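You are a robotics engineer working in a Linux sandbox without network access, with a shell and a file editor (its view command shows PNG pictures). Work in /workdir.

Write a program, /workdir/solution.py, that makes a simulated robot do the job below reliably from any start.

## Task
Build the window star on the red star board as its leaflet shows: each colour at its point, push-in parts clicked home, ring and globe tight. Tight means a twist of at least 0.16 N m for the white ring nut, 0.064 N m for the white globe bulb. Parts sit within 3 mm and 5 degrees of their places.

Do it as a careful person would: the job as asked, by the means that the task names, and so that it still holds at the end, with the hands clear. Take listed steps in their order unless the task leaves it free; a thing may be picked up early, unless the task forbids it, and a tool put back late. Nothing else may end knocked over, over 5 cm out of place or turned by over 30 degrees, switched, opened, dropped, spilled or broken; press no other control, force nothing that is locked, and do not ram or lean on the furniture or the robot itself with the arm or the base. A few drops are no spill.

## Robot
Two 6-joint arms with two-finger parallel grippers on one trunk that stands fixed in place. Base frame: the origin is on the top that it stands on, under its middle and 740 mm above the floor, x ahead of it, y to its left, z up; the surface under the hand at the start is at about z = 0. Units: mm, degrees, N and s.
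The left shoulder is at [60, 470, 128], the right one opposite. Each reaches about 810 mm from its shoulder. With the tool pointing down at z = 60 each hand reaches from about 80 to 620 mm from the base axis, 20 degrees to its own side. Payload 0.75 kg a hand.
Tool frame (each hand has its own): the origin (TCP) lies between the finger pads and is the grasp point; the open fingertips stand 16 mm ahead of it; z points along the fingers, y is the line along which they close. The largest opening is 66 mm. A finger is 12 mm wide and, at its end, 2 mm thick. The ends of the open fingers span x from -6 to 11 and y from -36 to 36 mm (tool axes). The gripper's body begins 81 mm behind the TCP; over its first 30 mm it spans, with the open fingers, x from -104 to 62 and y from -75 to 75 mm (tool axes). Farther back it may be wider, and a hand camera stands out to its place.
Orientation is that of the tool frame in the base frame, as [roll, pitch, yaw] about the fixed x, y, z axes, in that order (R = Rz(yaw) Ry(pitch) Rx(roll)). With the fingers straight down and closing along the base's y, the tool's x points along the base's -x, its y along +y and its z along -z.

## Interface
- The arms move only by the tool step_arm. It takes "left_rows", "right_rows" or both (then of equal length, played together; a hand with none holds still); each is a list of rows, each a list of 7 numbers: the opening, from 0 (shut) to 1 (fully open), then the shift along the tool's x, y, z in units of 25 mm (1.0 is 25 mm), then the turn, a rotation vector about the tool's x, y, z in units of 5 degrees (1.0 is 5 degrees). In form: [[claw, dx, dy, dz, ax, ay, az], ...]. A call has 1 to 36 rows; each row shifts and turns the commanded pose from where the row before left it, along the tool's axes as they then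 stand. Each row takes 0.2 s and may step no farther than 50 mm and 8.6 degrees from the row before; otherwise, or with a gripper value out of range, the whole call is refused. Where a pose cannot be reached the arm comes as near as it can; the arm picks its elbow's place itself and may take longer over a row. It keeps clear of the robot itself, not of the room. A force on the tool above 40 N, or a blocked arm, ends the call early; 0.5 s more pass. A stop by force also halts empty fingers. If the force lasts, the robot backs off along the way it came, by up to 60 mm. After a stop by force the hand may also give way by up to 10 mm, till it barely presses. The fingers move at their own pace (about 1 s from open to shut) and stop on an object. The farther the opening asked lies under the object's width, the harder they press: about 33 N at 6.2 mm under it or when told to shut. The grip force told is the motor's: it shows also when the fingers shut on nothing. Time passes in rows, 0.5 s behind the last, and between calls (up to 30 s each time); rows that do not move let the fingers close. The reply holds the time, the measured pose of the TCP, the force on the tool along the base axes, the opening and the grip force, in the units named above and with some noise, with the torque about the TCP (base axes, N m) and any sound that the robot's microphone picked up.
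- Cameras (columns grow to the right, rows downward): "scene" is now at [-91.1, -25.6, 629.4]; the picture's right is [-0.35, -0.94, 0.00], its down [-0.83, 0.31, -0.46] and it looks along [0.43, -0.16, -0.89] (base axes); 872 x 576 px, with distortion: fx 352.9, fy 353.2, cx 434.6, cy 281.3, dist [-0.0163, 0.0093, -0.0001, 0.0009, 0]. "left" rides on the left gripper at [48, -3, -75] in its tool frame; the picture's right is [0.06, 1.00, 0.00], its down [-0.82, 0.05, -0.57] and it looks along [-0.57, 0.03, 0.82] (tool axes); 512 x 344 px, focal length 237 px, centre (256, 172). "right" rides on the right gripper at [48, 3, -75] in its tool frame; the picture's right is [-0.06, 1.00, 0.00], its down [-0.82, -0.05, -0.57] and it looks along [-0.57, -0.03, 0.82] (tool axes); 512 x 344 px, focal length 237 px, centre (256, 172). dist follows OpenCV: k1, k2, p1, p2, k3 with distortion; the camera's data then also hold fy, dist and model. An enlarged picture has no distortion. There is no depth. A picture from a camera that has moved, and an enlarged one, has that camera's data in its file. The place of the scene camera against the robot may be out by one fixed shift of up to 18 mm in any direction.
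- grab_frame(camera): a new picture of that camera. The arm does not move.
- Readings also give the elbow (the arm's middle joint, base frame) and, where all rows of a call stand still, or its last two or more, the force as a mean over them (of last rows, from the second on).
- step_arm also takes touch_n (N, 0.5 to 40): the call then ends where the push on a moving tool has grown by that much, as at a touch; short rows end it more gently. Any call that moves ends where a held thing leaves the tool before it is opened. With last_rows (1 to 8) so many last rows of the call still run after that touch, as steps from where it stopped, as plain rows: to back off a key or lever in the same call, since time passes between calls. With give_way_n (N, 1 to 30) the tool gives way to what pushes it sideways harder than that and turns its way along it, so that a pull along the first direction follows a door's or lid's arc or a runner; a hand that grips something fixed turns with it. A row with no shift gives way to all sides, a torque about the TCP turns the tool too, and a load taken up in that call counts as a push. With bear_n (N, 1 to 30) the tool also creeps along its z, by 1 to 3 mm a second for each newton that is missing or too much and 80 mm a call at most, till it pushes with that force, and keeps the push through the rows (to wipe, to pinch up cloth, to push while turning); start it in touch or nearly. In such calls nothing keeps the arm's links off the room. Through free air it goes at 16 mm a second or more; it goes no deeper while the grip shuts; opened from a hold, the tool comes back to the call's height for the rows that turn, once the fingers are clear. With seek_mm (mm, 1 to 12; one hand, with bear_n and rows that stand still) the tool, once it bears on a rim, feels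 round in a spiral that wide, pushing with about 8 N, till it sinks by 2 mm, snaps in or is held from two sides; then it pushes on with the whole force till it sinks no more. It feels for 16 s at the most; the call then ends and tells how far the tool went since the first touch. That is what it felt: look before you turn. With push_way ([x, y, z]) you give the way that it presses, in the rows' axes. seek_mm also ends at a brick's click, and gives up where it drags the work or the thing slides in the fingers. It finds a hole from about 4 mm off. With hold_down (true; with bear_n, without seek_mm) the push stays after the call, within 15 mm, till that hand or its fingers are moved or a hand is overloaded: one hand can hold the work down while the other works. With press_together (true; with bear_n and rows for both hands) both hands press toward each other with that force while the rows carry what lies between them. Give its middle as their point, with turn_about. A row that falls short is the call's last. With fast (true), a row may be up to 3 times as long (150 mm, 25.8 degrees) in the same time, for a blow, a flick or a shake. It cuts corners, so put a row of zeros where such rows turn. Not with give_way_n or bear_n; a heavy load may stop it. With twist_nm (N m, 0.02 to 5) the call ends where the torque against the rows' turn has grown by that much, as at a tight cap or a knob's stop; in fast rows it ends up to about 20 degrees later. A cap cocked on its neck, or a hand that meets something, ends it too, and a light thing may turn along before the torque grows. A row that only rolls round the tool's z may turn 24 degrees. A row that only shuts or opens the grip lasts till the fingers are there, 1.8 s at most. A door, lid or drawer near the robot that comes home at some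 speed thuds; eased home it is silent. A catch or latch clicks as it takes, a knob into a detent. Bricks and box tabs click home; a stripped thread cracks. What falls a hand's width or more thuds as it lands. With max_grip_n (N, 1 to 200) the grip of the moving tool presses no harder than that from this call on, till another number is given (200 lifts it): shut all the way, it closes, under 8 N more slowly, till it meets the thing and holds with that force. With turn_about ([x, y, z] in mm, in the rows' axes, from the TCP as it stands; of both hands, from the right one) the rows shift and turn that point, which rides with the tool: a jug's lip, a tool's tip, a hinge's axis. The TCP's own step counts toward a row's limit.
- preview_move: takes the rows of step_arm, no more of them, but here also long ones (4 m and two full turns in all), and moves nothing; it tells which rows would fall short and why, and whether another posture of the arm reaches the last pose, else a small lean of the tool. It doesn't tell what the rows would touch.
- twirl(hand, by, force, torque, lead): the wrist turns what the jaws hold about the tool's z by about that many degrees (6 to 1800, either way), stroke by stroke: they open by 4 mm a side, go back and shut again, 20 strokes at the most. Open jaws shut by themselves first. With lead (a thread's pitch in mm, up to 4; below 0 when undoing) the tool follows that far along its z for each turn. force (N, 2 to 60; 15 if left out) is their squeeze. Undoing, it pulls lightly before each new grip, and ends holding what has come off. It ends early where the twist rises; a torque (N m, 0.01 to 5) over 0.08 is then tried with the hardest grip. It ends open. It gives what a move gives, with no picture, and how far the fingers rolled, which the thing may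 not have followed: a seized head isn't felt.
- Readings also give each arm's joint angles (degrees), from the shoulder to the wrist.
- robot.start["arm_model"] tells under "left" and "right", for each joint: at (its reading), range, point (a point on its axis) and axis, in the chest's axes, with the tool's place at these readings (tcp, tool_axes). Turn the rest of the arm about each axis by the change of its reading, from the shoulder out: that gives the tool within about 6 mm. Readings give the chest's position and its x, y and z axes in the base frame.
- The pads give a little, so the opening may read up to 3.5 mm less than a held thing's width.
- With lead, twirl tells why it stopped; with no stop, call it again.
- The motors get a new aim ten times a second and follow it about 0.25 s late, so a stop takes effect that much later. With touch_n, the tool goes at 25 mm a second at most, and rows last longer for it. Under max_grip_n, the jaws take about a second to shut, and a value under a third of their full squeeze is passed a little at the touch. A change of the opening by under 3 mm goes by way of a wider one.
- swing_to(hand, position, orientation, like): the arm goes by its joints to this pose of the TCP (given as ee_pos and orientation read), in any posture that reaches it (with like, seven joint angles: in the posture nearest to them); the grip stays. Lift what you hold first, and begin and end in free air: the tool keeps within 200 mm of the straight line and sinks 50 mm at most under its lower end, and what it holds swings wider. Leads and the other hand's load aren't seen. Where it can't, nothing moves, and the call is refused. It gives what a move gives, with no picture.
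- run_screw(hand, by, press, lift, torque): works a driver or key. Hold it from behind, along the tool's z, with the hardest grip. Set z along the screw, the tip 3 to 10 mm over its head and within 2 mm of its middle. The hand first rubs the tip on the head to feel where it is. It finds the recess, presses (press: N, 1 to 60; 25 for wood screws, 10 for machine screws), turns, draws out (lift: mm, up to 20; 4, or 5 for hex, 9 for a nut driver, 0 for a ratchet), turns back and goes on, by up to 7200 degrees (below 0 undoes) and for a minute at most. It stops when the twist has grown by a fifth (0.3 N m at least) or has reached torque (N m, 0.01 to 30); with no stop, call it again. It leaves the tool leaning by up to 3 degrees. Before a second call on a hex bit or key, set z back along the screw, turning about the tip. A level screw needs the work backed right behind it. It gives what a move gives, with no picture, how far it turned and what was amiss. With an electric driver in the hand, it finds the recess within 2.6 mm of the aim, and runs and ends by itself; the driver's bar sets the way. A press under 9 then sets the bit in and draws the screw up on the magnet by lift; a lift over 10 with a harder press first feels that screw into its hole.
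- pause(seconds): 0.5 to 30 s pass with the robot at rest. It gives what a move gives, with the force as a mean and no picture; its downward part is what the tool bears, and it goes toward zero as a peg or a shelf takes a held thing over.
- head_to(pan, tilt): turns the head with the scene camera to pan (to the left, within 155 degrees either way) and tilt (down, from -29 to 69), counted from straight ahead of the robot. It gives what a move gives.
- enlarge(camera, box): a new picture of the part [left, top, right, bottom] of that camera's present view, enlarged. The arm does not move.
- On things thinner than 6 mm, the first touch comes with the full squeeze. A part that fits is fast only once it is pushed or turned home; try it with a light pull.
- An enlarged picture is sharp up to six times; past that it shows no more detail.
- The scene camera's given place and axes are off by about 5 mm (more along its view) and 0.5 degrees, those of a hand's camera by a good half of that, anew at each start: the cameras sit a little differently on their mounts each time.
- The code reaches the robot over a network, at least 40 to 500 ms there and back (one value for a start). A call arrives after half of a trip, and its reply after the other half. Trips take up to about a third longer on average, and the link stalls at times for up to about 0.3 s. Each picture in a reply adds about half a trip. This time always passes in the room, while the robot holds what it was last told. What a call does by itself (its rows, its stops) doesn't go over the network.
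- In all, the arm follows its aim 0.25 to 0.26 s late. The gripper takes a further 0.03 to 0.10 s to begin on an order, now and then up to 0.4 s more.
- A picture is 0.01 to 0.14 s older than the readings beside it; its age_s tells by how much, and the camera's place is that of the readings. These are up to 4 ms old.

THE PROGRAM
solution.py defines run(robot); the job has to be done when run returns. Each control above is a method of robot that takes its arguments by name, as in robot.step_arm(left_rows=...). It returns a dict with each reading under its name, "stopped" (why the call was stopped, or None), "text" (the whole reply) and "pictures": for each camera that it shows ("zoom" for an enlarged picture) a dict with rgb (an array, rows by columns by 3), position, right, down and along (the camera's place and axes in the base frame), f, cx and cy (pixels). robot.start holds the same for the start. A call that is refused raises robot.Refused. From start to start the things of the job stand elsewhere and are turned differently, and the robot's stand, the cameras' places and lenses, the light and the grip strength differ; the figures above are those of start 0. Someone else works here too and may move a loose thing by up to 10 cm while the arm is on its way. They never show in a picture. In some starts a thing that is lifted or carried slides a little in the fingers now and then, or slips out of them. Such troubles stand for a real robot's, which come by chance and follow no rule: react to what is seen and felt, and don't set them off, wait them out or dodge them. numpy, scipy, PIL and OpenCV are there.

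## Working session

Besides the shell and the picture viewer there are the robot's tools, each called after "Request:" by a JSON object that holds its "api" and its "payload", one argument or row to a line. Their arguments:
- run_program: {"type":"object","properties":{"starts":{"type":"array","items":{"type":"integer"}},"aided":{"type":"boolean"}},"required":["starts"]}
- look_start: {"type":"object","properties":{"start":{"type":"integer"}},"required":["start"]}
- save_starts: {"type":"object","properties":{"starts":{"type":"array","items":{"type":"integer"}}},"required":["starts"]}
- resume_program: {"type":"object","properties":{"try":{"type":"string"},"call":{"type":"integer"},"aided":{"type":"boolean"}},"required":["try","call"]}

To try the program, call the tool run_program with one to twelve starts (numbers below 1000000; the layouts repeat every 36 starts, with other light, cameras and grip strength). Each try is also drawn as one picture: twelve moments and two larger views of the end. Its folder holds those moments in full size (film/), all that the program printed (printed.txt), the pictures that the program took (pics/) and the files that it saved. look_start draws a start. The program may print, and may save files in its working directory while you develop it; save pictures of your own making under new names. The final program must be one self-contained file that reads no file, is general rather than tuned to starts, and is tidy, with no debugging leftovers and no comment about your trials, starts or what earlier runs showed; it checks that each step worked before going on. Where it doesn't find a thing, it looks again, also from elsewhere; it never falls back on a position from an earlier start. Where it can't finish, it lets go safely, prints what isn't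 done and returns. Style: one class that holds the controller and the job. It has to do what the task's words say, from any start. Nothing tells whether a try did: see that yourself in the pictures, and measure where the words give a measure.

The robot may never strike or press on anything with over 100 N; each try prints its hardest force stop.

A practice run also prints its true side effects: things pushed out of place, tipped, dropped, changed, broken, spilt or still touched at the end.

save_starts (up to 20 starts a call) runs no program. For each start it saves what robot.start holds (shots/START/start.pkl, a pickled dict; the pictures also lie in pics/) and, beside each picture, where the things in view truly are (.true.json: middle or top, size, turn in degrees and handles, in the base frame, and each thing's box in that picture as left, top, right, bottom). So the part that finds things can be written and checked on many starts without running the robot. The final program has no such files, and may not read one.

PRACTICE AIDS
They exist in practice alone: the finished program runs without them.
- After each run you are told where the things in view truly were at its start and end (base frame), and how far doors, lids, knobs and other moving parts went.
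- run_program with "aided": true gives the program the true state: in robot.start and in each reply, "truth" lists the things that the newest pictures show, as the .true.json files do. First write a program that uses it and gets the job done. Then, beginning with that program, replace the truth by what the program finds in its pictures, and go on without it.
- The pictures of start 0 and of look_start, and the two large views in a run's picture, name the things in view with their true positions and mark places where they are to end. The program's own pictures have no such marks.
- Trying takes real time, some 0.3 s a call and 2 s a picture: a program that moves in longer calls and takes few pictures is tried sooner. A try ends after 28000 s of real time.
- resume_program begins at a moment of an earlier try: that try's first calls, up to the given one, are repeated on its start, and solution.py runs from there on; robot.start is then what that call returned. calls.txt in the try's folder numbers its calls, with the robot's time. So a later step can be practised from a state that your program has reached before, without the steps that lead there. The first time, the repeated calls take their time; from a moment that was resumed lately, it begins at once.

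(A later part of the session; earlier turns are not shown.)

```bash
cd /workdir && cat src/h_job.py
```

```text
    # ------------------------------------------------------------ taking and placing

    def close_view(self, hand, kind, centre, margin):
        """A hand's picture that a part fills."""
        shape = SHAPES[kind]
        if kind == "star":
            return self.hand_view(hand)
        return self.hand_view(hand, centre, max(shape["high"], shape["radius"]) + margin)

    def look_at(self, hand, part):
        """Measures a part from close by; returns (merit, pose)."""
        kind = part["kind"]
        view = self.close_view(hand, kind, part["pose"][:3, 3], 20)
        score, pose = max((refit(view, kind, pose) for pose in (part["pose"], *part["others"])), key=lambda found: found[0])
        D.note('look', kind, step_between(part["pose"], pose), score, D.err(kind, pose)); D.dump('look_' + kind, view, pose=pose, prior=part["pose"])  #dev
        return score, pose

    def grasp(self, hand, part, tool):
        """Lowers the open fingers round a part and shuts them."""
        def miss():
            return carry(tool, hold["pinch"]) - carry(self.tool(hand), hold["pinch"])

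        arm, hold = self.arms[hand], self.arms[hand]["hold"]
        tight = min(clearance(self.room(part), shifted(tool, Z * 9), finger_boxes(hold["opening"]))) < 5
        run_in = 19 if tight else 7
        self.move(hand, shifted(tool, Z * (run_in + 7)))
        self.lower(hand, tool, hold["pinch"], 1.0, 1, run_in)
        for _ in range(3):
            if -miss()[2] > 9:
                raise Trouble("the fingers do not get down to the part")
            if not -2.2 < -miss()[2] < 0.9 and self.load(hand) < 4:
                self.move(hand, shifted(self.tool(hand), miss()), rest=1)
                D.note('  last', miss(), self.load(hand))  #dev
        if self.load(hand) > 2:
            self.ease(hand)
        self.grip(hand, 0, 8)
        for _ in range(2):
            if self.width(hand) > hold["width"] + 5:
                self.grip(hand, hold["opening"])
                self.move(hand, shifted(self.tool(hand), Z * 3), rest=1)
                self.grip(hand, 0, 8)
        held = inverse(self.tool(hand)) @ part["pose"]
        arm["held"] = shifted(held, -Y * carry(inverse(self.tool(hand)) @ tool, hold["pinch"])[1])
        self.grip(hand, 0)
        D.note('grip', self.width(hand), step_between(inverse(tool) @ part["pose"], arm["held"]), D.err(part["kind"], part["pose"]))  #dev
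        if not 0.6 * hold["width"] < self.width(hand) < hold["width"] + 6:
            raise Trouble("the fingers did not close on the part")

    def take(self, plan):
        """Picks a part up; returns False instead if it lies so that another grip is called for."""
        hand, part, grip = plan["hand"], plan["part"], plan["grip"]
        arm, planned = self.arms[hand], part["pose"]
        arm.update(hold=plan["hold"], opening=plan["hold"]["opening"])
        self.failed.append(planned @ grip)
        self.travel(hand, hover_over(planned @ grip))
        score, pose = self.look_at(hand, part)
        if score < 0.5:
            raise Trouble("the part is not where it was")
        part.update(pose=pose, others=[], merit=1.0)
        as_planned = not differ(part["kind"], planned, pose)
        if as_planned:
            self.grasp(hand, part, pose @ grip)
            arm["part"] = part
            self.move(hand, shifted(self.tool(hand), Z * 40))
        self.failed.pop()
        return as_planned

    def measure_held(self, hand, view):
        """Finds how the part sits in the fingers, where it may have slid or turned."""
        arm = self.arms[hand]
        kind = arm["part"]["kind"]
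        inside = dict(view, pose=true_mount(arm), cover=view["cover"] * (kind == "star"))
        found = fit_held(inside, kind, arm["held"])
        D.note('held', step_between(arm["held"], found["pose"]), found["share"], D.err(kind, self.tool(hand) @ found["pose"])); D.dump('held_' + kind, inside, pose=found["pose"], prior=arm["held"])  #dev
        if found["share"] < 0.2:
            raise Trouble("the part cannot be made out in the fingers")
        arm["held"] = found["pose"]

    def sight_place(self, hand, place, put):
        """Measures the held part and its place with the same camera; returns how far the place seems shifted."""
        arm, kind = self.arms[hand], place["kind"]
        hover = shifted(put, Z * (place["entry"] + 22))
        if place["socket"] is None:
            self.travel(hand, hover)
            view, seat, board = self.hand_view(hand), place["poses"][0][:3, 3], None
            if kind != "star":
                cover_up(view, SHAPES[kind], self.tool(hand) @ arm["held"], 4)
                board = self.sight_board(hand, view)
                view = self.close_view(hand, kind, (self.tool(hand) @ arm["held"])[:3, 3], 12)
            self.measure_held(hand, view)
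            return np.zeros(3) if board is None else carry(board, seat) - carry(self.board, seat)
        shape, centre = place["socket"][0], carry(self.board, place["socket"][1])
        self.travel(hand, plan_peek(self.room(arm["part"]), arm, hover, centre + shape["edges"][0]))
        view = self.close_view(hand, kind, 0.75 * (self.tool(hand) @ arm["held"])[:3, 3] + 0.25 * centre, 17)
        self.measure_held(hand, view)
        cover_up(view, SHAPES[kind], self.tool(hand) @ arm["held"])
        found = max((fit([view], shape, pose_of(centre + shift), [2, 2, 0.5, 0.5, 0.5, 0.1], [1, 0.6, 0.4, 0.25, 0.2], pose_of(centre))
                     for shift in (0 * X, *(2 * heading(angle) for angle in range(0, 360, 60)))),
                    key=lambda found: found["count"])
        D.note('mouth', found["pose"][:3, 3] - centre, found["share"], found["count"]); D.dump('mouth_' + kind, view, pose=found["pose"], shape=shape)  #dev
        return found["pose"][:3, 3] - centre if found["count"] > 25 else np.zeros(3)

    def press(self, hand, goal, tip, entry, force):
        """Slides the held part down until it clicks or withstands a force; returns its height above the goal.

        Where the part resists, the joints are aimed so that the push goes straight down. On the rim of
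        its place it is pushed more lightly and rocked a little.
        """
        def height():
            return (carry(self.tool(hand), tip) - carry(goal, tip))[2]

        arm, push, rocking, clicks = self.arms[hand], 0.0, 0.0, self.heard["snap"]
        for count in range(50):
            before = height()
            stride = 5 if 8 < before < entry - 5 else 2.5
            joints = joints_for(arm, shifted(goal, rocking * heading(110 * count) + Z * (before - stride)))
            self.follow(hand, [joints + give(arm, joints) * push], 48, free=False)
            load, on_rim, rocking = self.load(hand), height() > np.clip(entry - 3, 5.5, 11), 0.0
            D.note('  push', push, carry(self.tool(hand), tip) - carry(goal, tip), load, D.near(arm["part"]["kind"], goal @ arm["held"]) if arm["part"] else '')  #dev
            if self.heard["snap"] > clicks or height() < -9:
                break
            moving = before - height() > 0.8
            if load < 1.5 and (height() > entry or not moving):
                self.learn_slack(hand, joints + give(arm, joints) * push)
                push = 0.0
            elif moving:
                push = min(push, max(load - 1, 0))
            elif load > (min(1.5 * force, 11) if on_rim else force):
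                break
            else:
                push, rocking = push + (2 if push < 6 else 4), 1.2 * on_rim
        return height()

    def let_go(self, hand):
        """Opens the fingers as far as there is room, and lifts them clear."""
        arm = self.arms[hand]
        self.ease(hand)
        if arm["part"]:
            arm["part"]["pose"], arm["part"] = self.tool(hand) @ arm["held"], None
        self.grip(hand, arm["opening"] or max(arm["hold"]["opening"], self.width(hand) + 8))
        if self.width(hand) < arm["opening"] - 3:
            D.note('  WEDGED', self.width(hand), arm["opening"])  #dev
            self.grip(hand, self.width(hand) - 3)
        self.move(hand, hover_over(self.tool(hand)))

    def insert(self, hand, place, put):
        """Sets the held part on its place, pushes it home, lets go and looks whether it stays."""
        arm, kind, entry = self.arms[hand], place["kind"], place["entry"]
        part, planned = arm["part"], arm["held"]
        for attempt in range(6):
            shift = self.sight_place(hand, place, put) + math.sqrt(max(attempt - 1, 0)) * heading(137 * (attempt + len(self.failed)))
            seats = [shifted(self.board @ pose, shift) for pose in place["poses"]]
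            if differ(kind, planned, arm["held"]):
                put, planned = plan_put(self.room(part), arm, seats, entry + 22)[1], arm["held"]
                if put is None:
                    break
                continue
            seat = seated(kind, put @ arm["held"], seats)
            goal, clicks = seat @ inverse(arm["held"]), self.heard["snap"]
            tip = carry(arm["held"], Z * (0 if kind == "fuse" else SHAPES[kind]["low"]))
            self.lower(hand, shifted(goal, Z * (entry + 2)), tip, 0.6)
            height = self.press(hand, goal, tip, entry, place["force"])
            D.note('PRESSED', kind, attempt, height, self.heard["snap"] - clicks)  #dev
            clicked = self.heard["snap"] > clicks
            if clicked or height < 5 and (place["force"] == LIGHT or attempt > 0 and kind != "fuse"):
                part.update(placed=True, place=place, turned=0.0)
                self.let_go(hand)
                part["pose"] = seat
                part["placed"] = clicked or self.look_at(hand, part)[0] > 0.3
                if part["placed"]:
                    return
                raise Trouble("the part did not stay on its place")
            self.ease(hand)
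            self.move(hand, shifted(self.tool(hand), Z * (entry + 15 - height)))
        self.failed += [put] * (put is not None)
        raise Trouble("the part does not go home")

    def set_down(self, hand, put, goal):
        """Puts the held part down on the bench."""
        arm, kind = self.arms[hand], self.arms[hand]["part"]["kind"]
        self.travel(hand, shifted(put, Z * 25))
        tool = seated(kind, put @ arm["held"], [goal]) @ inverse(arm["held"])
        self.lower(hand, shifted(tool, Z * 4), PINCH, 2.0, 1)
        self.press(hand, tool, PINCH, 2, 2.5)
        self.let_go(hand)

    def put_aside(self, hand):
        arm = self.arms[hand]
        room = self.room(arm["part"])
        _, put, goal = plan_put(room, arm, [pose for pose, _ in stopovers(room, arm["part"]["kind"])], 25)
        if put is None:
            put = pose_of(stopovers(room, "nut")[0][0][:3, 3], DOWN)
            lowest = min(carry(put @ arm["held"], SHAPES[arm["part"]["kind"]]["hull"])[:, 2].min(), put[2, 3] - 16)
            put = shifted(put, Z * (put[2, 3] - 6 - lowest))
            goal = put @ arm["held"]
        self.set_down(hand, put, goal)

    def clicks_owed(self):
        """How many of the parts that clicked home have been heard to pop loose again."""
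        pushed_in = sum(part["placed"] and part["place"]["force"] == FIRM for part in self.parts)
        return pushed_in - self.heard["snap"] + self.heard["pop"]

    def press_again(self, places):
        """Pushes on the parts at these places for as long as a click is owed."""
        for part in filter(None, map(self.part_on, places)):
            plan = self.plan_move(part, part["pose"], [part["pose"]], 25) if self.clicks_owed() > 0 else NO_PLAN
            if plan is not NO_PLAN:
                hand, tool = plan["hand"], part["pose"] @ plan["grip"]
                D.note('AGAIN', part["kind"], self.clicks_owed())  #dev
                self.use(hand)
                self.arms[hand].update(hold=plan["hold"], opening=plan["hold"]["opening"])
                self.travel(hand, hover_over(tool))
                self.grasp(hand, part, tool)
                self.press(hand, self.tool(hand), PINCH, 0, 0.7 * FIRM)
                self.let_go(hand)

    # ------------------------------------------------------------ screwing

    def tighten(self, hand, twist):
        """Turns on in small steps until the part withstands twice a twist, or the fingers slip; tells whether it is tight."""
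        twists = []
        self.grip(hand, 0)
        while len(twists) < 28 and sum(twists[-3:]) < 3 * 2 * twist:
            self.roll(hand, 1.3, 10, rest=3)
            twists.append(self.reading[f"{hand}_moment"][2] - WRIST_DRAG)
        D.note('  tighten', np.array(twists))  #dev
        return len(twists) < 28 or np.mean(twists[-6:]) > 1.2 * twist

    def screw(self, hand, part):
        """Turns a part down its thread, stroke by stroke, until it is tight."""
        arm, hold, place = self.arms[hand], HOLDS[part["kind"]], part["place"]
        self.use(hand)
        for _ in range(9):
            sunk = min(part["turned"] / 360 * PITCH, place["thread"])
            joints = joints_for(arm, pose_of(part["pose"][:3, 3] + Z * (hold["height"] + hold["pinch"][2] - sunk), DOWN))
            tool = tool_at(arm, np.r_[joints[:5], -167 * arm["side"]])
            arm.update(hold=hold, opening=hold["opening"])
            if np.abs(step_between(self.tool(hand), tool)).max() > 12:
                self.travel(hand, shifted(tool, Z * 30))
            miss = step_between(self.tool(hand), tool)
            if np.linalg.norm(miss[:2]) > 1.4 or abs(miss[2]) > 2.5:
                self.lower(hand, tool, hold["pinch"], 0.7, 2)
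            self.ease(hand)
            self.grip(hand, 0, 15)
            if self.width(hand) < 0.8 * hold["width"]:
                part["placed"] = False
                raise Trouble("the part has come off its thread")
            joints = self.joints(hand)
            self.follow(hand, [joints + give(arm, joints) * LIGHT], 15, free=False)
            stopped = self.roll(hand, 304, 10, twist_nm=0.11)
            part["turned"] += (self.joints(hand)[5] - joints[5]) * arm["side"]
            D.note('stroke', stopped, part["turned"], self.width(hand), step_between(tool, self.tool(hand))[:3], D.near(part["kind"], part["pose"]))  #dev
            tight = stopped and self.tighten(hand, place["twist"])
            if tight and part["turned"] / 360 * PITCH > 0.6 * place["thread"]:
                part.update(tight=True, pose=shifted(part["pose"], -Z * place["thread"]))
                self.grip(hand, hold["opening"])
                self.move(hand, hover_over(self.tool(hand)))
                return
            if tight:
                self.roll(hand, (joints[5] - self.joints(hand)[5]) * arm["side"] - 8, 10)
                part["turned"] = 0.0
            self.ease(hand)
            self.grip(hand, hold["opening"])
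            self.roll(hand, (joints[5] - self.joints(hand)[5]) * arm["side"], 23)
        part["placed"] = False
        raise Trouble("the thread does not take")

    # ------------------------------------------------------------ the order of work

    def plan_move(self, part, pose, goals, lift, hold=None):
        """The best way for either hand to take a part from a pose to one of these goals."""
        room, best = self.room(part), NO_PLAN
        for hand, bias in (("right", 0), ("left", 2)):
            if best["cost"] > 6:
                plan = plan_transfer(room, self.arms[hand], part["kind"], hold or HOLDS[part["kind"]], pose, goals, lift)
                best = min(best, dict(plan, cost=plan["cost"] + bias, hand=hand, part=part, rest=None), key=cost_of)
        return best

    def plan_stopover(self, part, onward):
        """The best way to put a part down elsewhere; onward gives the cost of going on from there."""
        kind, best = part["kind"], NO_PLAN
        holds = [(HOLDS[kind], 4), *((hold, 7) for hold in SPARE_HOLDS.get(kind, ()))]
        for (hold, toll), (pose, rest) in itertools.product(holds, stopovers(self.room(part), kind)):
            plan = self.plan_move(part, part["pose"], [pose], 25, hold) if toll < best["cost"] else NO_PLAN
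            if plan["cost"] + toll < best["cost"]:
                best = min(best, dict(plan, cost=plan["cost"] + toll + onward(rest), rest=rest), key=cost_of)
        return best

    def choose(self, place):
        """The best next move towards filling a place: straight there, or by a stopover."""
        def straight(part, pose):
            return self.plan_move(part, pose, goals, place["entry"] + 22)

        def trusted(plan):
            return plan["cost"] + (0 if plan is NO_PLAN else 20 * max(0.85 - plan["part"]["merit"], 0) + 2 * self.doubts(plan["part"]))

        goals, best = [self.board @ pose for pose in place["poses"]], NO_PLAN
        parts = sorted(self.loose(place["kind"]), key=lambda part: np.linalg.norm(part["pose"][:3, 3] - goals[0][:3, 3]))
        for part in parts:
            if trusted(best) > 3:
                best = min(best, straight(part, part["pose"]), key=trusted)
        for part in parts:
            if best["cost"] > 14:
                best = min(best, self.plan_stopover(part, lambda rest: straight(part, rest)["cost"]), key=trusted)
        if best is NO_PLAN:
            self.failed += [pose_of(part["pose"][:3, 3]) for part in parts]
            raise Trouble("no hand can get at the part")
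        return best

    def advance(self, place):
        """Makes one move towards filling a place."""
        kind = place["kind"]
        if not self.loose(kind):
            raise Trouble("the part is nowhere to be seen")
        plan = self.choose(place)
        hand, part = plan["hand"], plan["part"]
        self.last_seen = part["pose"][:3, 3]
        D.note('PLAN', part["kind"], hand, plan["cost"], part["pose"][:3, 3], 'tilts', *[round(angle_between(a[:3, 2], -Z)) for a in (-part["pose"], part["pose"] @ plan["grip"], plan["put"])], 'open', plan["hold"]["opening"], 'rest', None if plan["rest"] is None else plan["rest"][:3, 3], 'merit', part["merit"], len(part["others"]))  #dev
        self.use(hand)
        if not self.take(plan):
            return
        if plan["rest"] is None:
            self.insert(hand, place, plan["put"])
            self.press_again([place] * 2 * (place["force"] == FIRM))
        else:
            self.set_down(hand, plan["put"], plan["goal"])
            part["pose"] = plan["rest"]

    def free_hands(self):
        """Puts down what is still held, opens the fingers and lifts them clear."""
        for hand, arm in self.arms.items():
            for _ in range(3):
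                try:
                    if arm["part"] and not arm["part"]["placed"] and self.width(hand) > 0.25 * arm["hold"]["width"]:
                        self.move(hand, shifted(self.tool(hand), Z * 20))
                        self.put_aside(hand)
                    elif arm["part"]:
                        arm["part"], self.last_seen = None, self.tool(hand)[:3, 3]
                    if self.tool(hand)[2, 3] < 150 and arm["hold"]:
                        self.let_go(hand)
                    break
                except Trouble as trouble:
                    print(f"While freeing the {hand} hand: {trouble}.")

    def part_on(self, place):
        return next((part for part in self.parts if part["placed"] and part["place"] is place), None)

    def done(self, place):
        part = self.part_on(place)
        return part is not None and (place["twist"] is None or part.get("tight", False))

    def fill(self, place):
        """Works on a place until it is done; after any trouble it looks the bench over and goes on."""
        troubled = False
        for _ in range(16):
            try:
                if troubled and self.part_on(place) is None:
                    self.search(place["kind"], self.last_seen)
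                troubled = False
                if self.part_on(place) is None:
                    self.advance(place)
                elif not self.done(place):
                    self.screw("right", self.part_on(place))
                for layer in LAYERS:
                    if place is layer[-1] and self.done(place):
                        self.press_again(layer[::-1])
            except Trouble as trouble:
                print(f"{NAMES[place['kind']]}: {trouble}.")
                D.note('TROUBLE', place["kind"], trouble)  #dev
                troubled = True
                self.free_hands()
            if self.done(place):
                D.state(self, f'DONE {place["kind"]} {D.near(place["kind"], self.part_on(place)["pose"])}')  #dev
                return
        raise Trouble(f"gave up on the {NAMES[place['kind']]}")

    def build(self):
        try:
            for hand in self.arms:
                self.park(hand)
            self.find_board()
            self.survey()
            for place in STEPS:
                if self.done(place): continue  #dev
                self.fill(place)
        except Trouble as trouble:
            print(f"Stopped: {trouble}.")
        self.free_hands()
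        for hand in self.arms:
            try:
                self.park(hand)
            except Trouble as trouble:
                print(f"The {hand} hand could not be parked: {trouble}.")
        missing = Counter(NAMES[place["kind"]] for place in STEPS if not self.done(place))
        missing += Counter({"part that popped loose": self.clicks_owed()})
        print("Not done: " + ", ".join(f"{count} {name}" for name, count in missing.items()) if missing else "The star is built.")
        D.note('END', dict(missing), dict(self.heard))  #dev


def run(robot):
    StarBuilder(robot).build()
```

```bash
cd /workdir && cat src/g_control.py
```

```text
# ---------------------------------------------------------------- the job


class Trouble(Exception):
    """A step did not work out."""


class StarBuilder:
    """The controller and the job."""

    def __init__(self, robot):
        self.robot = robot
        self.reading = robot.start
        self.arms = {hand: new_arm(robot.start, hand) for hand in SIDE}
        self.balance = {camera: np.ones(3) for camera in ("scene", *SIDE)}
        self.overview = None
        self.scene_fix = np.eye(4)
        self.board = None
        self.parts = []
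        self.failed = []
        self.last_seen = None
        self.heard = Counter()

    # ------------------------------------------------------------ moving

    def call(self, control, **arguments):
        try:
            reply = getattr(self.robot, control)(**arguments)
        except self.robot.Refused as refusal:
            raise Trouble(str(refusal)) from refusal
        self.heard.update(re.findall("[a-z]+", str(reply.get("heard") or "")))
        if "clock" in reply:
            self.reading = reply
            for hand, arm in self.arms.items():
                arm["read"] = read_pose(reply, hand)
        D.call(self, control, arguments, reply)  #dev
        return reply

    def joints(self, hand):
        return backward(self.arms[hand], self.arms[hand]["read"])

    def tool(self, hand):
        return tool_at(self.arms[hand], self.joints(hand))

    def width(self, hand):
        return self.reading[f"{hand}_gripper_width"]

    def torques(self, hand):
        """What the joints up to the elbow put out beyond holding the arm."""
        arm = self.arms[hand]
        return -levers(arm, self.joints(hand), -Z * arm["hand"]) @ self.reading[f"{hand}_wrist_force"]

    def load(self, hand):
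        """How hard the tool bears down, going by the shoulder and the elbow beyond their friction."""
        lengths = np.maximum(levers(self.arms[hand], self.joints(hand), 0 * X)[1:3] @ -Z, 0.15)
        return ((self.torques(hand)[1:3] - [SHOULDER_DRAG, ELBOW_DRAG]) / lengths - [0, 1]).max()

    def follow(self, hand, path, pace, free=True, rest=0, **options):
        """Drives the joints through a list of readings at up to `pace` mm a row.

        Each joint is aimed ahead by its friction. `free` says that the move ends in free air,
        where the slack of the joints can be measured anew.
        """
        arm, last = self.arms[hand], self.joints(hand)
        aims = [arm["aim"]]
        for joints in path:
            arm["lead"] = np.clip(arm["lead"] + (joints - last) / 0.1, -1, 1)
            start, end, last = aims[-1], forward(arm, joints + arm["slack"] + arm["lead"] * FRICTION), joints
            step = step_between(start, end)
            count = math.ceil(max(np.linalg.norm(step[:3]) / pace, np.linalg.norm(step[3:]) / 8.4, 1))
            aims += [moved(start, step * (k + 1) / count) for k in range(count)]
        aims += aims[-1:] * rest
        for first in range(0, len(aims) - 1, 36):
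            part = aims[first:first + 37]
            steps = [inverse(start) @ end for start, end in zip(part, part[1:])]
            rows = [np.r_[arm["opening"] / FULL_OPENING, step[:3, 3] / 25, turn_of(step) / 5].tolist() for step in steps]
            stopped = self.call("step_arm", **{f"{hand}_rows": rows}, **options)["stopped"]
            if stopped:
                self.forget_aim(hand)
                raise Trouble(stopped)
        arm["aim"] = aims[-1]
        if free and self.load(hand) < 4:
            self.learn_slack(hand, last)

    def learn_slack(self, hand, wanted):
        arm = self.arms[hand]
        arm["slack"] = np.clip(arm["slack"] + wanted - self.joints(hand), USUAL_SLACK - 2, USUAL_SLACK + 2)
        self.forget_aim(hand)

    def forget_aim(self, hand):
        """Reckons the aim anew from where the arm rests."""
        arm = self.arms[hand]
        arm["aim"] = forward(arm, self.joints(hand) + arm["slack"] + arm["lead"] * FRICTION)

    def ease(self, hand):
        """Takes the push off where the tool stands."""
        arm = self.arms[hand]
        arm["lead"] = np.zeros(6)
        for _ in range(3):
            joints, ahead = self.joints(hand), backward(arm, arm["aim"]) - self.joints(hand)
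            ahead[1:3] = (arm["slack"] + self.torques(hand) / STIFFNESS)[1:3]
            arm["aim"] = forward(arm, joints + ahead)
            self.follow(hand, [joints], 15, free=False)
            if self.load(hand) < 0.5:
                return

    def move(self, hand, goal, pace=20, **options):
        """Moves the tool along a straight line."""
        start = self.tool(hand)
        step = step_between(start, goal)
        count = math.ceil(max(np.linalg.norm(step[:3]) / (0.8 * pace), np.linalg.norm(step[3:]) / 7, 1))
        path = [joints_for(self.arms[hand], moved(start, step * (k + 1) / count)) for k in range(count)]
        if any(joints is None for joints in path):
            raise Trouble("out of reach")
        self.follow(hand, path, pace, **options)

    def swing(self, hand, stops):
        """Moves the joints evenly from posture to posture."""
        arm, path = self.arms[hand], [self.joints(hand)]
        for stop in stops:
            poses = [forward(arm, joints) for joints in np.linspace(path[-1], stop, 9)]
            steps = np.array([step_between(first, second) for first, second in zip(poses, poses[1:])])
            rows = max(np.linalg.norm(steps[:, :3], axis=1).max() / 4.5, np.linalg.norm(steps[:, 3:], axis=1).max())
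            path += list(np.linspace(path[-1], stop, math.ceil(rows - 0.01) + 1)[1:])
        self.follow(hand, path[1:], 48, rest=1)

    def roll(self, hand, degrees, pace, rest=0, **options):
        """Turns the last joint alone; tells whether a twist stopped it."""
        arm, count = self.arms[hand], max(math.ceil(abs(degrees) / pace), 1)
        rows = [[arm["opening"] / FULL_OPENING, 0, 0, 0, 0, 0, angle / 5] for angle in [degrees / count] * count + [0] * rest]
        stopped = self.call("step_arm", **{f"{hand}_rows": rows}, **options)["stopped"]
        arm["aim"] = arm["read"] if stopped else arm["aim"] @ pose_of(0 * X, turn(Z * degrees))
        return bool(stopped)

    def room(self, without=None):
        """All that the hands have to keep clear of."""
        balls = [balls_of(part["kind"], part["pose"]) for part in self.parts if part is not without]
        posts = [(0, 0, 55, 700)]
        for arm in self.arms.values():
            x, y, _ = arm["shoulder"] + arm["errors"][9:12]
            posts += [(x, y, 106, 10), (x, y, 68, 80), (x, y, 50, 150)]
        edge = [carry(self.board, [LEAFLET_FOOT, LEAFLET_END, 0] + turn(Y * LEAFLET_LEAN) @ Z * up) for up in range(0, 310, 15)]
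        studs = [carry(self.board, pin + Z * 30) for pin in (*PINS, 0 * X)]
        balls += [(*point, 7) for point in edge + studs] + [(*carry(self.board, (-40, y, 30)), 3) for y in (14, -14)]
        covered = any(part["kind"] == "star" and part["placed"] for part in self.parts)
        return {"board": self.board, "deck": STAR_TOP if covered else BOARD_TOP, "posts": posts, "balls": np.vstack(balls),
                "failed": self.failed}

    def travel(self, hand, goal):
        """Takes the tool, and what it holds, to a pose by a clear way."""
        arm, joints = self.arms[hand], joints_for(self.arms[hand], goal)
        if joints is None:
            raise Trouble("out of reach")
        part = arm["part"]
        load = None if part is None else balls_of(part["kind"], arm["held"])
        self.swing(hand, route(self.room(part), arm, self.joints(hand), joints, max(self.width(hand), arm["opening"]), load))

    def grip(self, hand, opening, squeeze=200):
        self.arms[hand]["opening"] = float(np.clip(opening, 0, FULL_OPENING))
        rows = [[self.arms[hand]["opening"] / FULL_OPENING, 0, 0, 0, 0, 0, 0]]
        self.call("step_arm", **{f"{hand}_rows": rows}, max_grip_n=squeeze)

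    def lower(self, hand, goal, point, tolerance, rounds=3, run_in=7):
        """Brings the tool down in short steps, steering a point that rides with it onto its place.

        The joints stick when they change direction, so they are kept going one way. It ends early
        where the tool is held up.
        """
        def miss():
            return carry(goal, point) - carry(self.tool(hand), point)

        for attempt in range(rounds):
            if attempt or -miss()[2] < run_in + 5:
                self.move(hand, shifted(goal, Z * (run_in + 11)))
            self.move(hand, shifted(goal, Z * run_in), 8, rest=1)
            for height in (*range(run_in - 2, 4, -2), 3.4, 2, 0.8, -0.2):
                if self.load(hand) > 4 or -miss()[2] > height + 11:
                    D.note('  HELD UP', miss(), self.load(hand))  #dev
                    return
                self.move(hand, shifted(self.tool(hand), miss() + Z * height), rest=1)
                D.note('  lower', miss(), self.load(hand))  #dev
                if height <= 2 and np.linalg.norm(miss()[:2]) < tolerance + 0.2 * attempt:
                    return

    # ------------------------------------------------------------ looking

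    def zoom(self, camera, view, centre, radius):
        """An enlarged picture of a ball round a point."""
        size = np.array(view["rgb"].shape[1::-1])
        pixels = project(view, centre + radius * np.r_[view["pose"][:3, :2].T, -view["pose"][:3, :2].T])
        half = size / 2 * np.clip((np.ptp(pixels, axis=0) / size).max(), 1 / 6, 1)
        middle = np.clip(project(view, centre), half, size - half)
        box = [round(value) for value in (*(middle - half), *(middle + half))]
        return self.call("enlarge", camera=camera, box=box)["pictures"]["zoom"]

    def turn_head(self, pan, tilt):
        self.call("head_to", pan=pan, tilt=tilt)
        self.overview = self.call("grab_frame", camera="scene")["pictures"]["scene"]

    def scene_view(self, centre, radius):
        wide = make_view(self.overview, self.scene_fix @ picture_pose(self.overview))
        picture = self.zoom("scene", wide, centre, radius)
        return make_view(picture, self.scene_fix @ picture_pose(picture), self.balance["scene"])

    def hand_view(self, hand, centre=None, radius=None):
        """A picture from a hand's camera, enlarged round a point if one is given."""
        arm = self.arms[hand]
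        if centre is None:
            picture = self.call("grab_frame", camera=hand)["pictures"][hand]
        else:
            wide = make_view(arm["picture"], self.tool(hand) @ true_mount(arm))
            picture = self.zoom(hand, wide, centre, radius)
        arm["read"] = shifted(picture_pose(picture), -arm["camera_shift"]) @ inverse(arm["mount"])
        view = make_view(picture, self.tool(hand) @ true_mount(arm), self.balance[hand])
        view["cover"] = finger_cover(view, self.tool(hand), self.width(hand))
        return view

    def rebalance(self, camera, view):
        gains = white_balance(view["rgb"])
        if gains is not None:
            self.balance[camera] = self.balance[camera] * gains
            view.update(rgb=view["rgb"] * gains.astype(np.float32), maps={})

    def find_board(self):
        """Finds the board, and levels the scene camera by it."""
        if self.board is not None: return  #dev
        self.turn_head(-15, 52)
        view = make_view(self.overview, picture_pose(self.overview))
        self.rebalance("scene", view)
        patches = blobs(cv2.morphologyEx(colour_map(view, "board"), cv2.MORPH_CLOSE, np.ones((3, 3))) > 0.5, 300)
        for patch in patches[:3]:
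            centre = on_level(view, patch, BOARD_TOP).mean(axis=0)
            close = self.scene_view(centre, 170)
            self.rebalance("scene", close)
            found = max((fit([close], BOARD, pose_of(centre - Z * BOARD_TOP, turn(Z * yaw)), [20, 20, 20, 1, 1, 15],
                             [8, 6, 4, 2, 1, 1]) for yaw in (0, -20, 20)), key=lambda found: found["count"])
            if found["share"] < 0.5:
                continue
            views = [close] + [self.scene_view(carry(found["pose"], Y * side), 190) for side in (300, -300)]
            found = fit(views, BOARD_AND_MAT, found["pose"], [20, 20, 20, 1, 1, 3], [4, 2, 1, 1, 0.6, 0.6])
            self.board = pose_of(found["pose"][:3, 3] * [1, 1, 0], turn(Z * bearing(found["pose"][:3, 0])))
            self.scene_fix, self.last_seen = self.board @ inverse(found["pose"]), self.board[:3, 3]
            self.arms["right"]["wall"] = carry(self.board, (-350, WALL, 0))[1]
            D.note('board', found["pose"][:3, 3], turn_of(found["pose"]), found["share"])  #dev
            return
        raise Trouble("the star board is not in sight")

    def sight_board(self, hand, view, doubt=1.0):
        """Where this hand's camera sees the board; None if it does not."""
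        arm = self.arms[hand]
        spreads = [spread for spread in (8, 5, 3, 2) if spread <= 2 * doubt] + [1, 0.6, 0.6]
        found = fit([view], BOARD, self.board, doubt * np.array([3, 3, 3, 0.7, 0.7, 0.7]), spreads)
        D.note('sight', step_between(self.board, found["pose"]), found["share"], found["count"])  #dev
        if found["share"] < 0.5 or found["count"] < 30:
            return None
        seen = inverse(view["pose"]) @ found["pose"]
        arm["sightings"].append({"joints": self.joints(hand), "seen": seen,
                                 "weight": weight_of(found, [0.4, 0.4, 0.4, 0.15, 0.15, 0.15])})
        for _ in range(2):
            calibrate(arm, self.board)
        view["pose"] = self.tool(hand) @ true_mount(arm)
        return view["pose"] @ seen

    def sight_fingers(self, hand, view):
        """Measures where the camera sits on the hand."""
        arm = self.arms[hand]
        inside = dict(view, pose=true_mount(arm), cover=0 * view["cover"])
        found = fit([inside], finger_drawing(self.width(hand)), np.eye(4), [3, 3, 3, 0.3, 0.3, 0.3], [3, 2, 1, 0.5, 0.4])
        D.note('fingers', step_between(np.eye(4), found["pose"]), found["share"])  #dev
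        if found["share"] > 0.6:
            arm["sightings"].append({"joints": None, "seen": inverse(inside["pose"]) @ found["pose"],
                                     "weight": weight_of(found, [0.2, 0.2, 0.2, 0.2, 0.2, 0.2])})
            calibrate(arm, self.board)
            view["pose"] = self.tool(hand) @ true_mount(arm)
            view["cover"] = finger_cover(view, self.tool(hand), self.width(hand))

    def calibrate_arm(self, hand):
        """Looks at the board from several sides."""
        arm = self.arms[hand]
        outward = bearing(self.board[:3, 3] - arm["shoulder"])
        beyond = max(np.linalg.norm((self.board[:3, 3] - arm["shoulder"])[:2]) - 500, 0)
        for back, height, tilt, roll in ((0, 150, 0, 0), (20, 125, 5, -70), (-30, 110, 0, 70), (130, 125, 20, 0)):
            position = self.board[:3, 3] - heading(outward) * (back + 0.35 * beyond) + Z * height
            rotation = turn(Z * outward) @ turn(Y * -(tilt + 0.14 * beyond)) @ DOWN @ turn(Z * roll)
            self.travel(hand, pose_of(position, rotation))
            view = self.hand_view(hand)
            self.rebalance(hand, view)
            self.sight_fingers(hand, view)
            self.sight_board(hand, view, 6 if len(arm["sightings"]) < 4 else 2)

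    def park(self, hand):
        """Takes an arm out of the head camera's sight and out of the other arm's way."""
        arm = self.arms[hand]
        goal = pose_of(arm["shoulder"] + [190, 0, 200], DOWN)
        if self.board is None:
            self.swing(hand, [joints_for(arm, goal)])
        elif np.abs(step_between(self.tool(hand), goal)).max() > 25:
            self.travel(hand, goal)

    def use(self, hand):
        self.park("left" if hand == "right" else "right")
        if not self.arms[hand]["sightings"]:
            self.calibrate_arm(hand)

    def loose(self, kind):
        return [part for part in self.parts if part["kind"] == kind and not part["placed"]]

    def doubts(self, part):
        """How often a grip has failed at this part's place."""
        return sum(np.linalg.norm(carry(tool, PINCH) - part["pose"][:3, 3]) < 18 for tool in self.failed)

    def survey(self):
        """Looks the bench over with the head camera until all loose parts are accounted for."""
        for hand in self.arms:
            self.park(hand)
        self.parts = [part for part in self.parts if part["placed"]]
        wanted = Counter(place["kind"] for place in STEPS) - Counter(part["kind"] for part in self.parts)
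        room, found, shift = self.room(), [], 25 * heading(140 * len(self.failed)) * bool(self.failed)
        for tile, radius in [((10, 290, 20), 240), *((tile, 140) for tile in TILES), ((0, 0, 20), 300)]:
            sure = [part for part in found if part["merit"] > 0.88]
            kinds = [kind for kind in wanted - Counter(part["kind"] for part in sure) if (kind == "star") == (radius > 200)]
            if kinds:
                view = self.scene_view(carry(self.board, tile) + shift, radius)
                D.dump('tile', view)  #dev
                seen = find_parts(room, view, kinds, self.parts + sure)
                for part in seen:
                    part["merit"] -= 0.1 * max(self.doubts(part) - 1, 0)
                found = distinct(found + seen)
        for part in found:
            wanted[part["kind"]] -= 1
            if wanted[part["kind"]] >= 0 or part["merit"] > 0.88:
                self.parts.append(part)
        D.parts(self)  #dev

    def look_round(self, kind, point, distance, radius):
        """Looks for a part round a point with the nearer hand's camera; returns it, or None."""
        hand = "right" if point[1] < 60 else "left"
        tool = plan_look(self.room(), self.arms[hand], point, distance)
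        if tool is None:
            return None
        self.use(hand)
        self.arms[hand]["opening"] = FULL_OPENING
        self.travel(hand, tool)
        view = self.hand_view(hand, point, radius)
        seen = find_parts(self.room(), view, [kind], [part for part in self.parts if part["placed"] or part["kind"] != kind])
        D.note('round', kind, point, [(round(p["merit"], 2), p["pose"][:3, 3], D.err(kind, p["pose"])) for p in seen]); D.dump('round_' + kind, view, pose=seen[0]["pose"] if seen else pose_of(point))  #dev
        return max(seen, key=lambda part: part["merit"] - np.linalg.norm(part["pose"][:3, 3] - point) / 200, default=None)

    def search(self, kind, last_seen):
        """Looks for a part with the head camera, then with the hands' cameras."""
        self.survey()
        if any(part["merit"] > 0.65 and self.doubts(part) < 3 for part in self.loose(kind)):
            return
        points = [carry(self.board, (x, y, 20)) for x in (100, -50, -200) for y in range(-480, 400, 165)]
        for point in [last_seen, *sorted(points, key=lambda point: np.linalg.norm(point - last_seen))]:
            part = self.look_round(kind, point * [1, 1, 0] + Z * 25, 270, 125)
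            if part and part["merit"] > 0.7:
                self.parts = [other for other in self.parts if other["placed"] or not overlap(part, other)] + [part]
                if self.doubts(part) < 3 or part["merit"] > 0.88:
                    return
```

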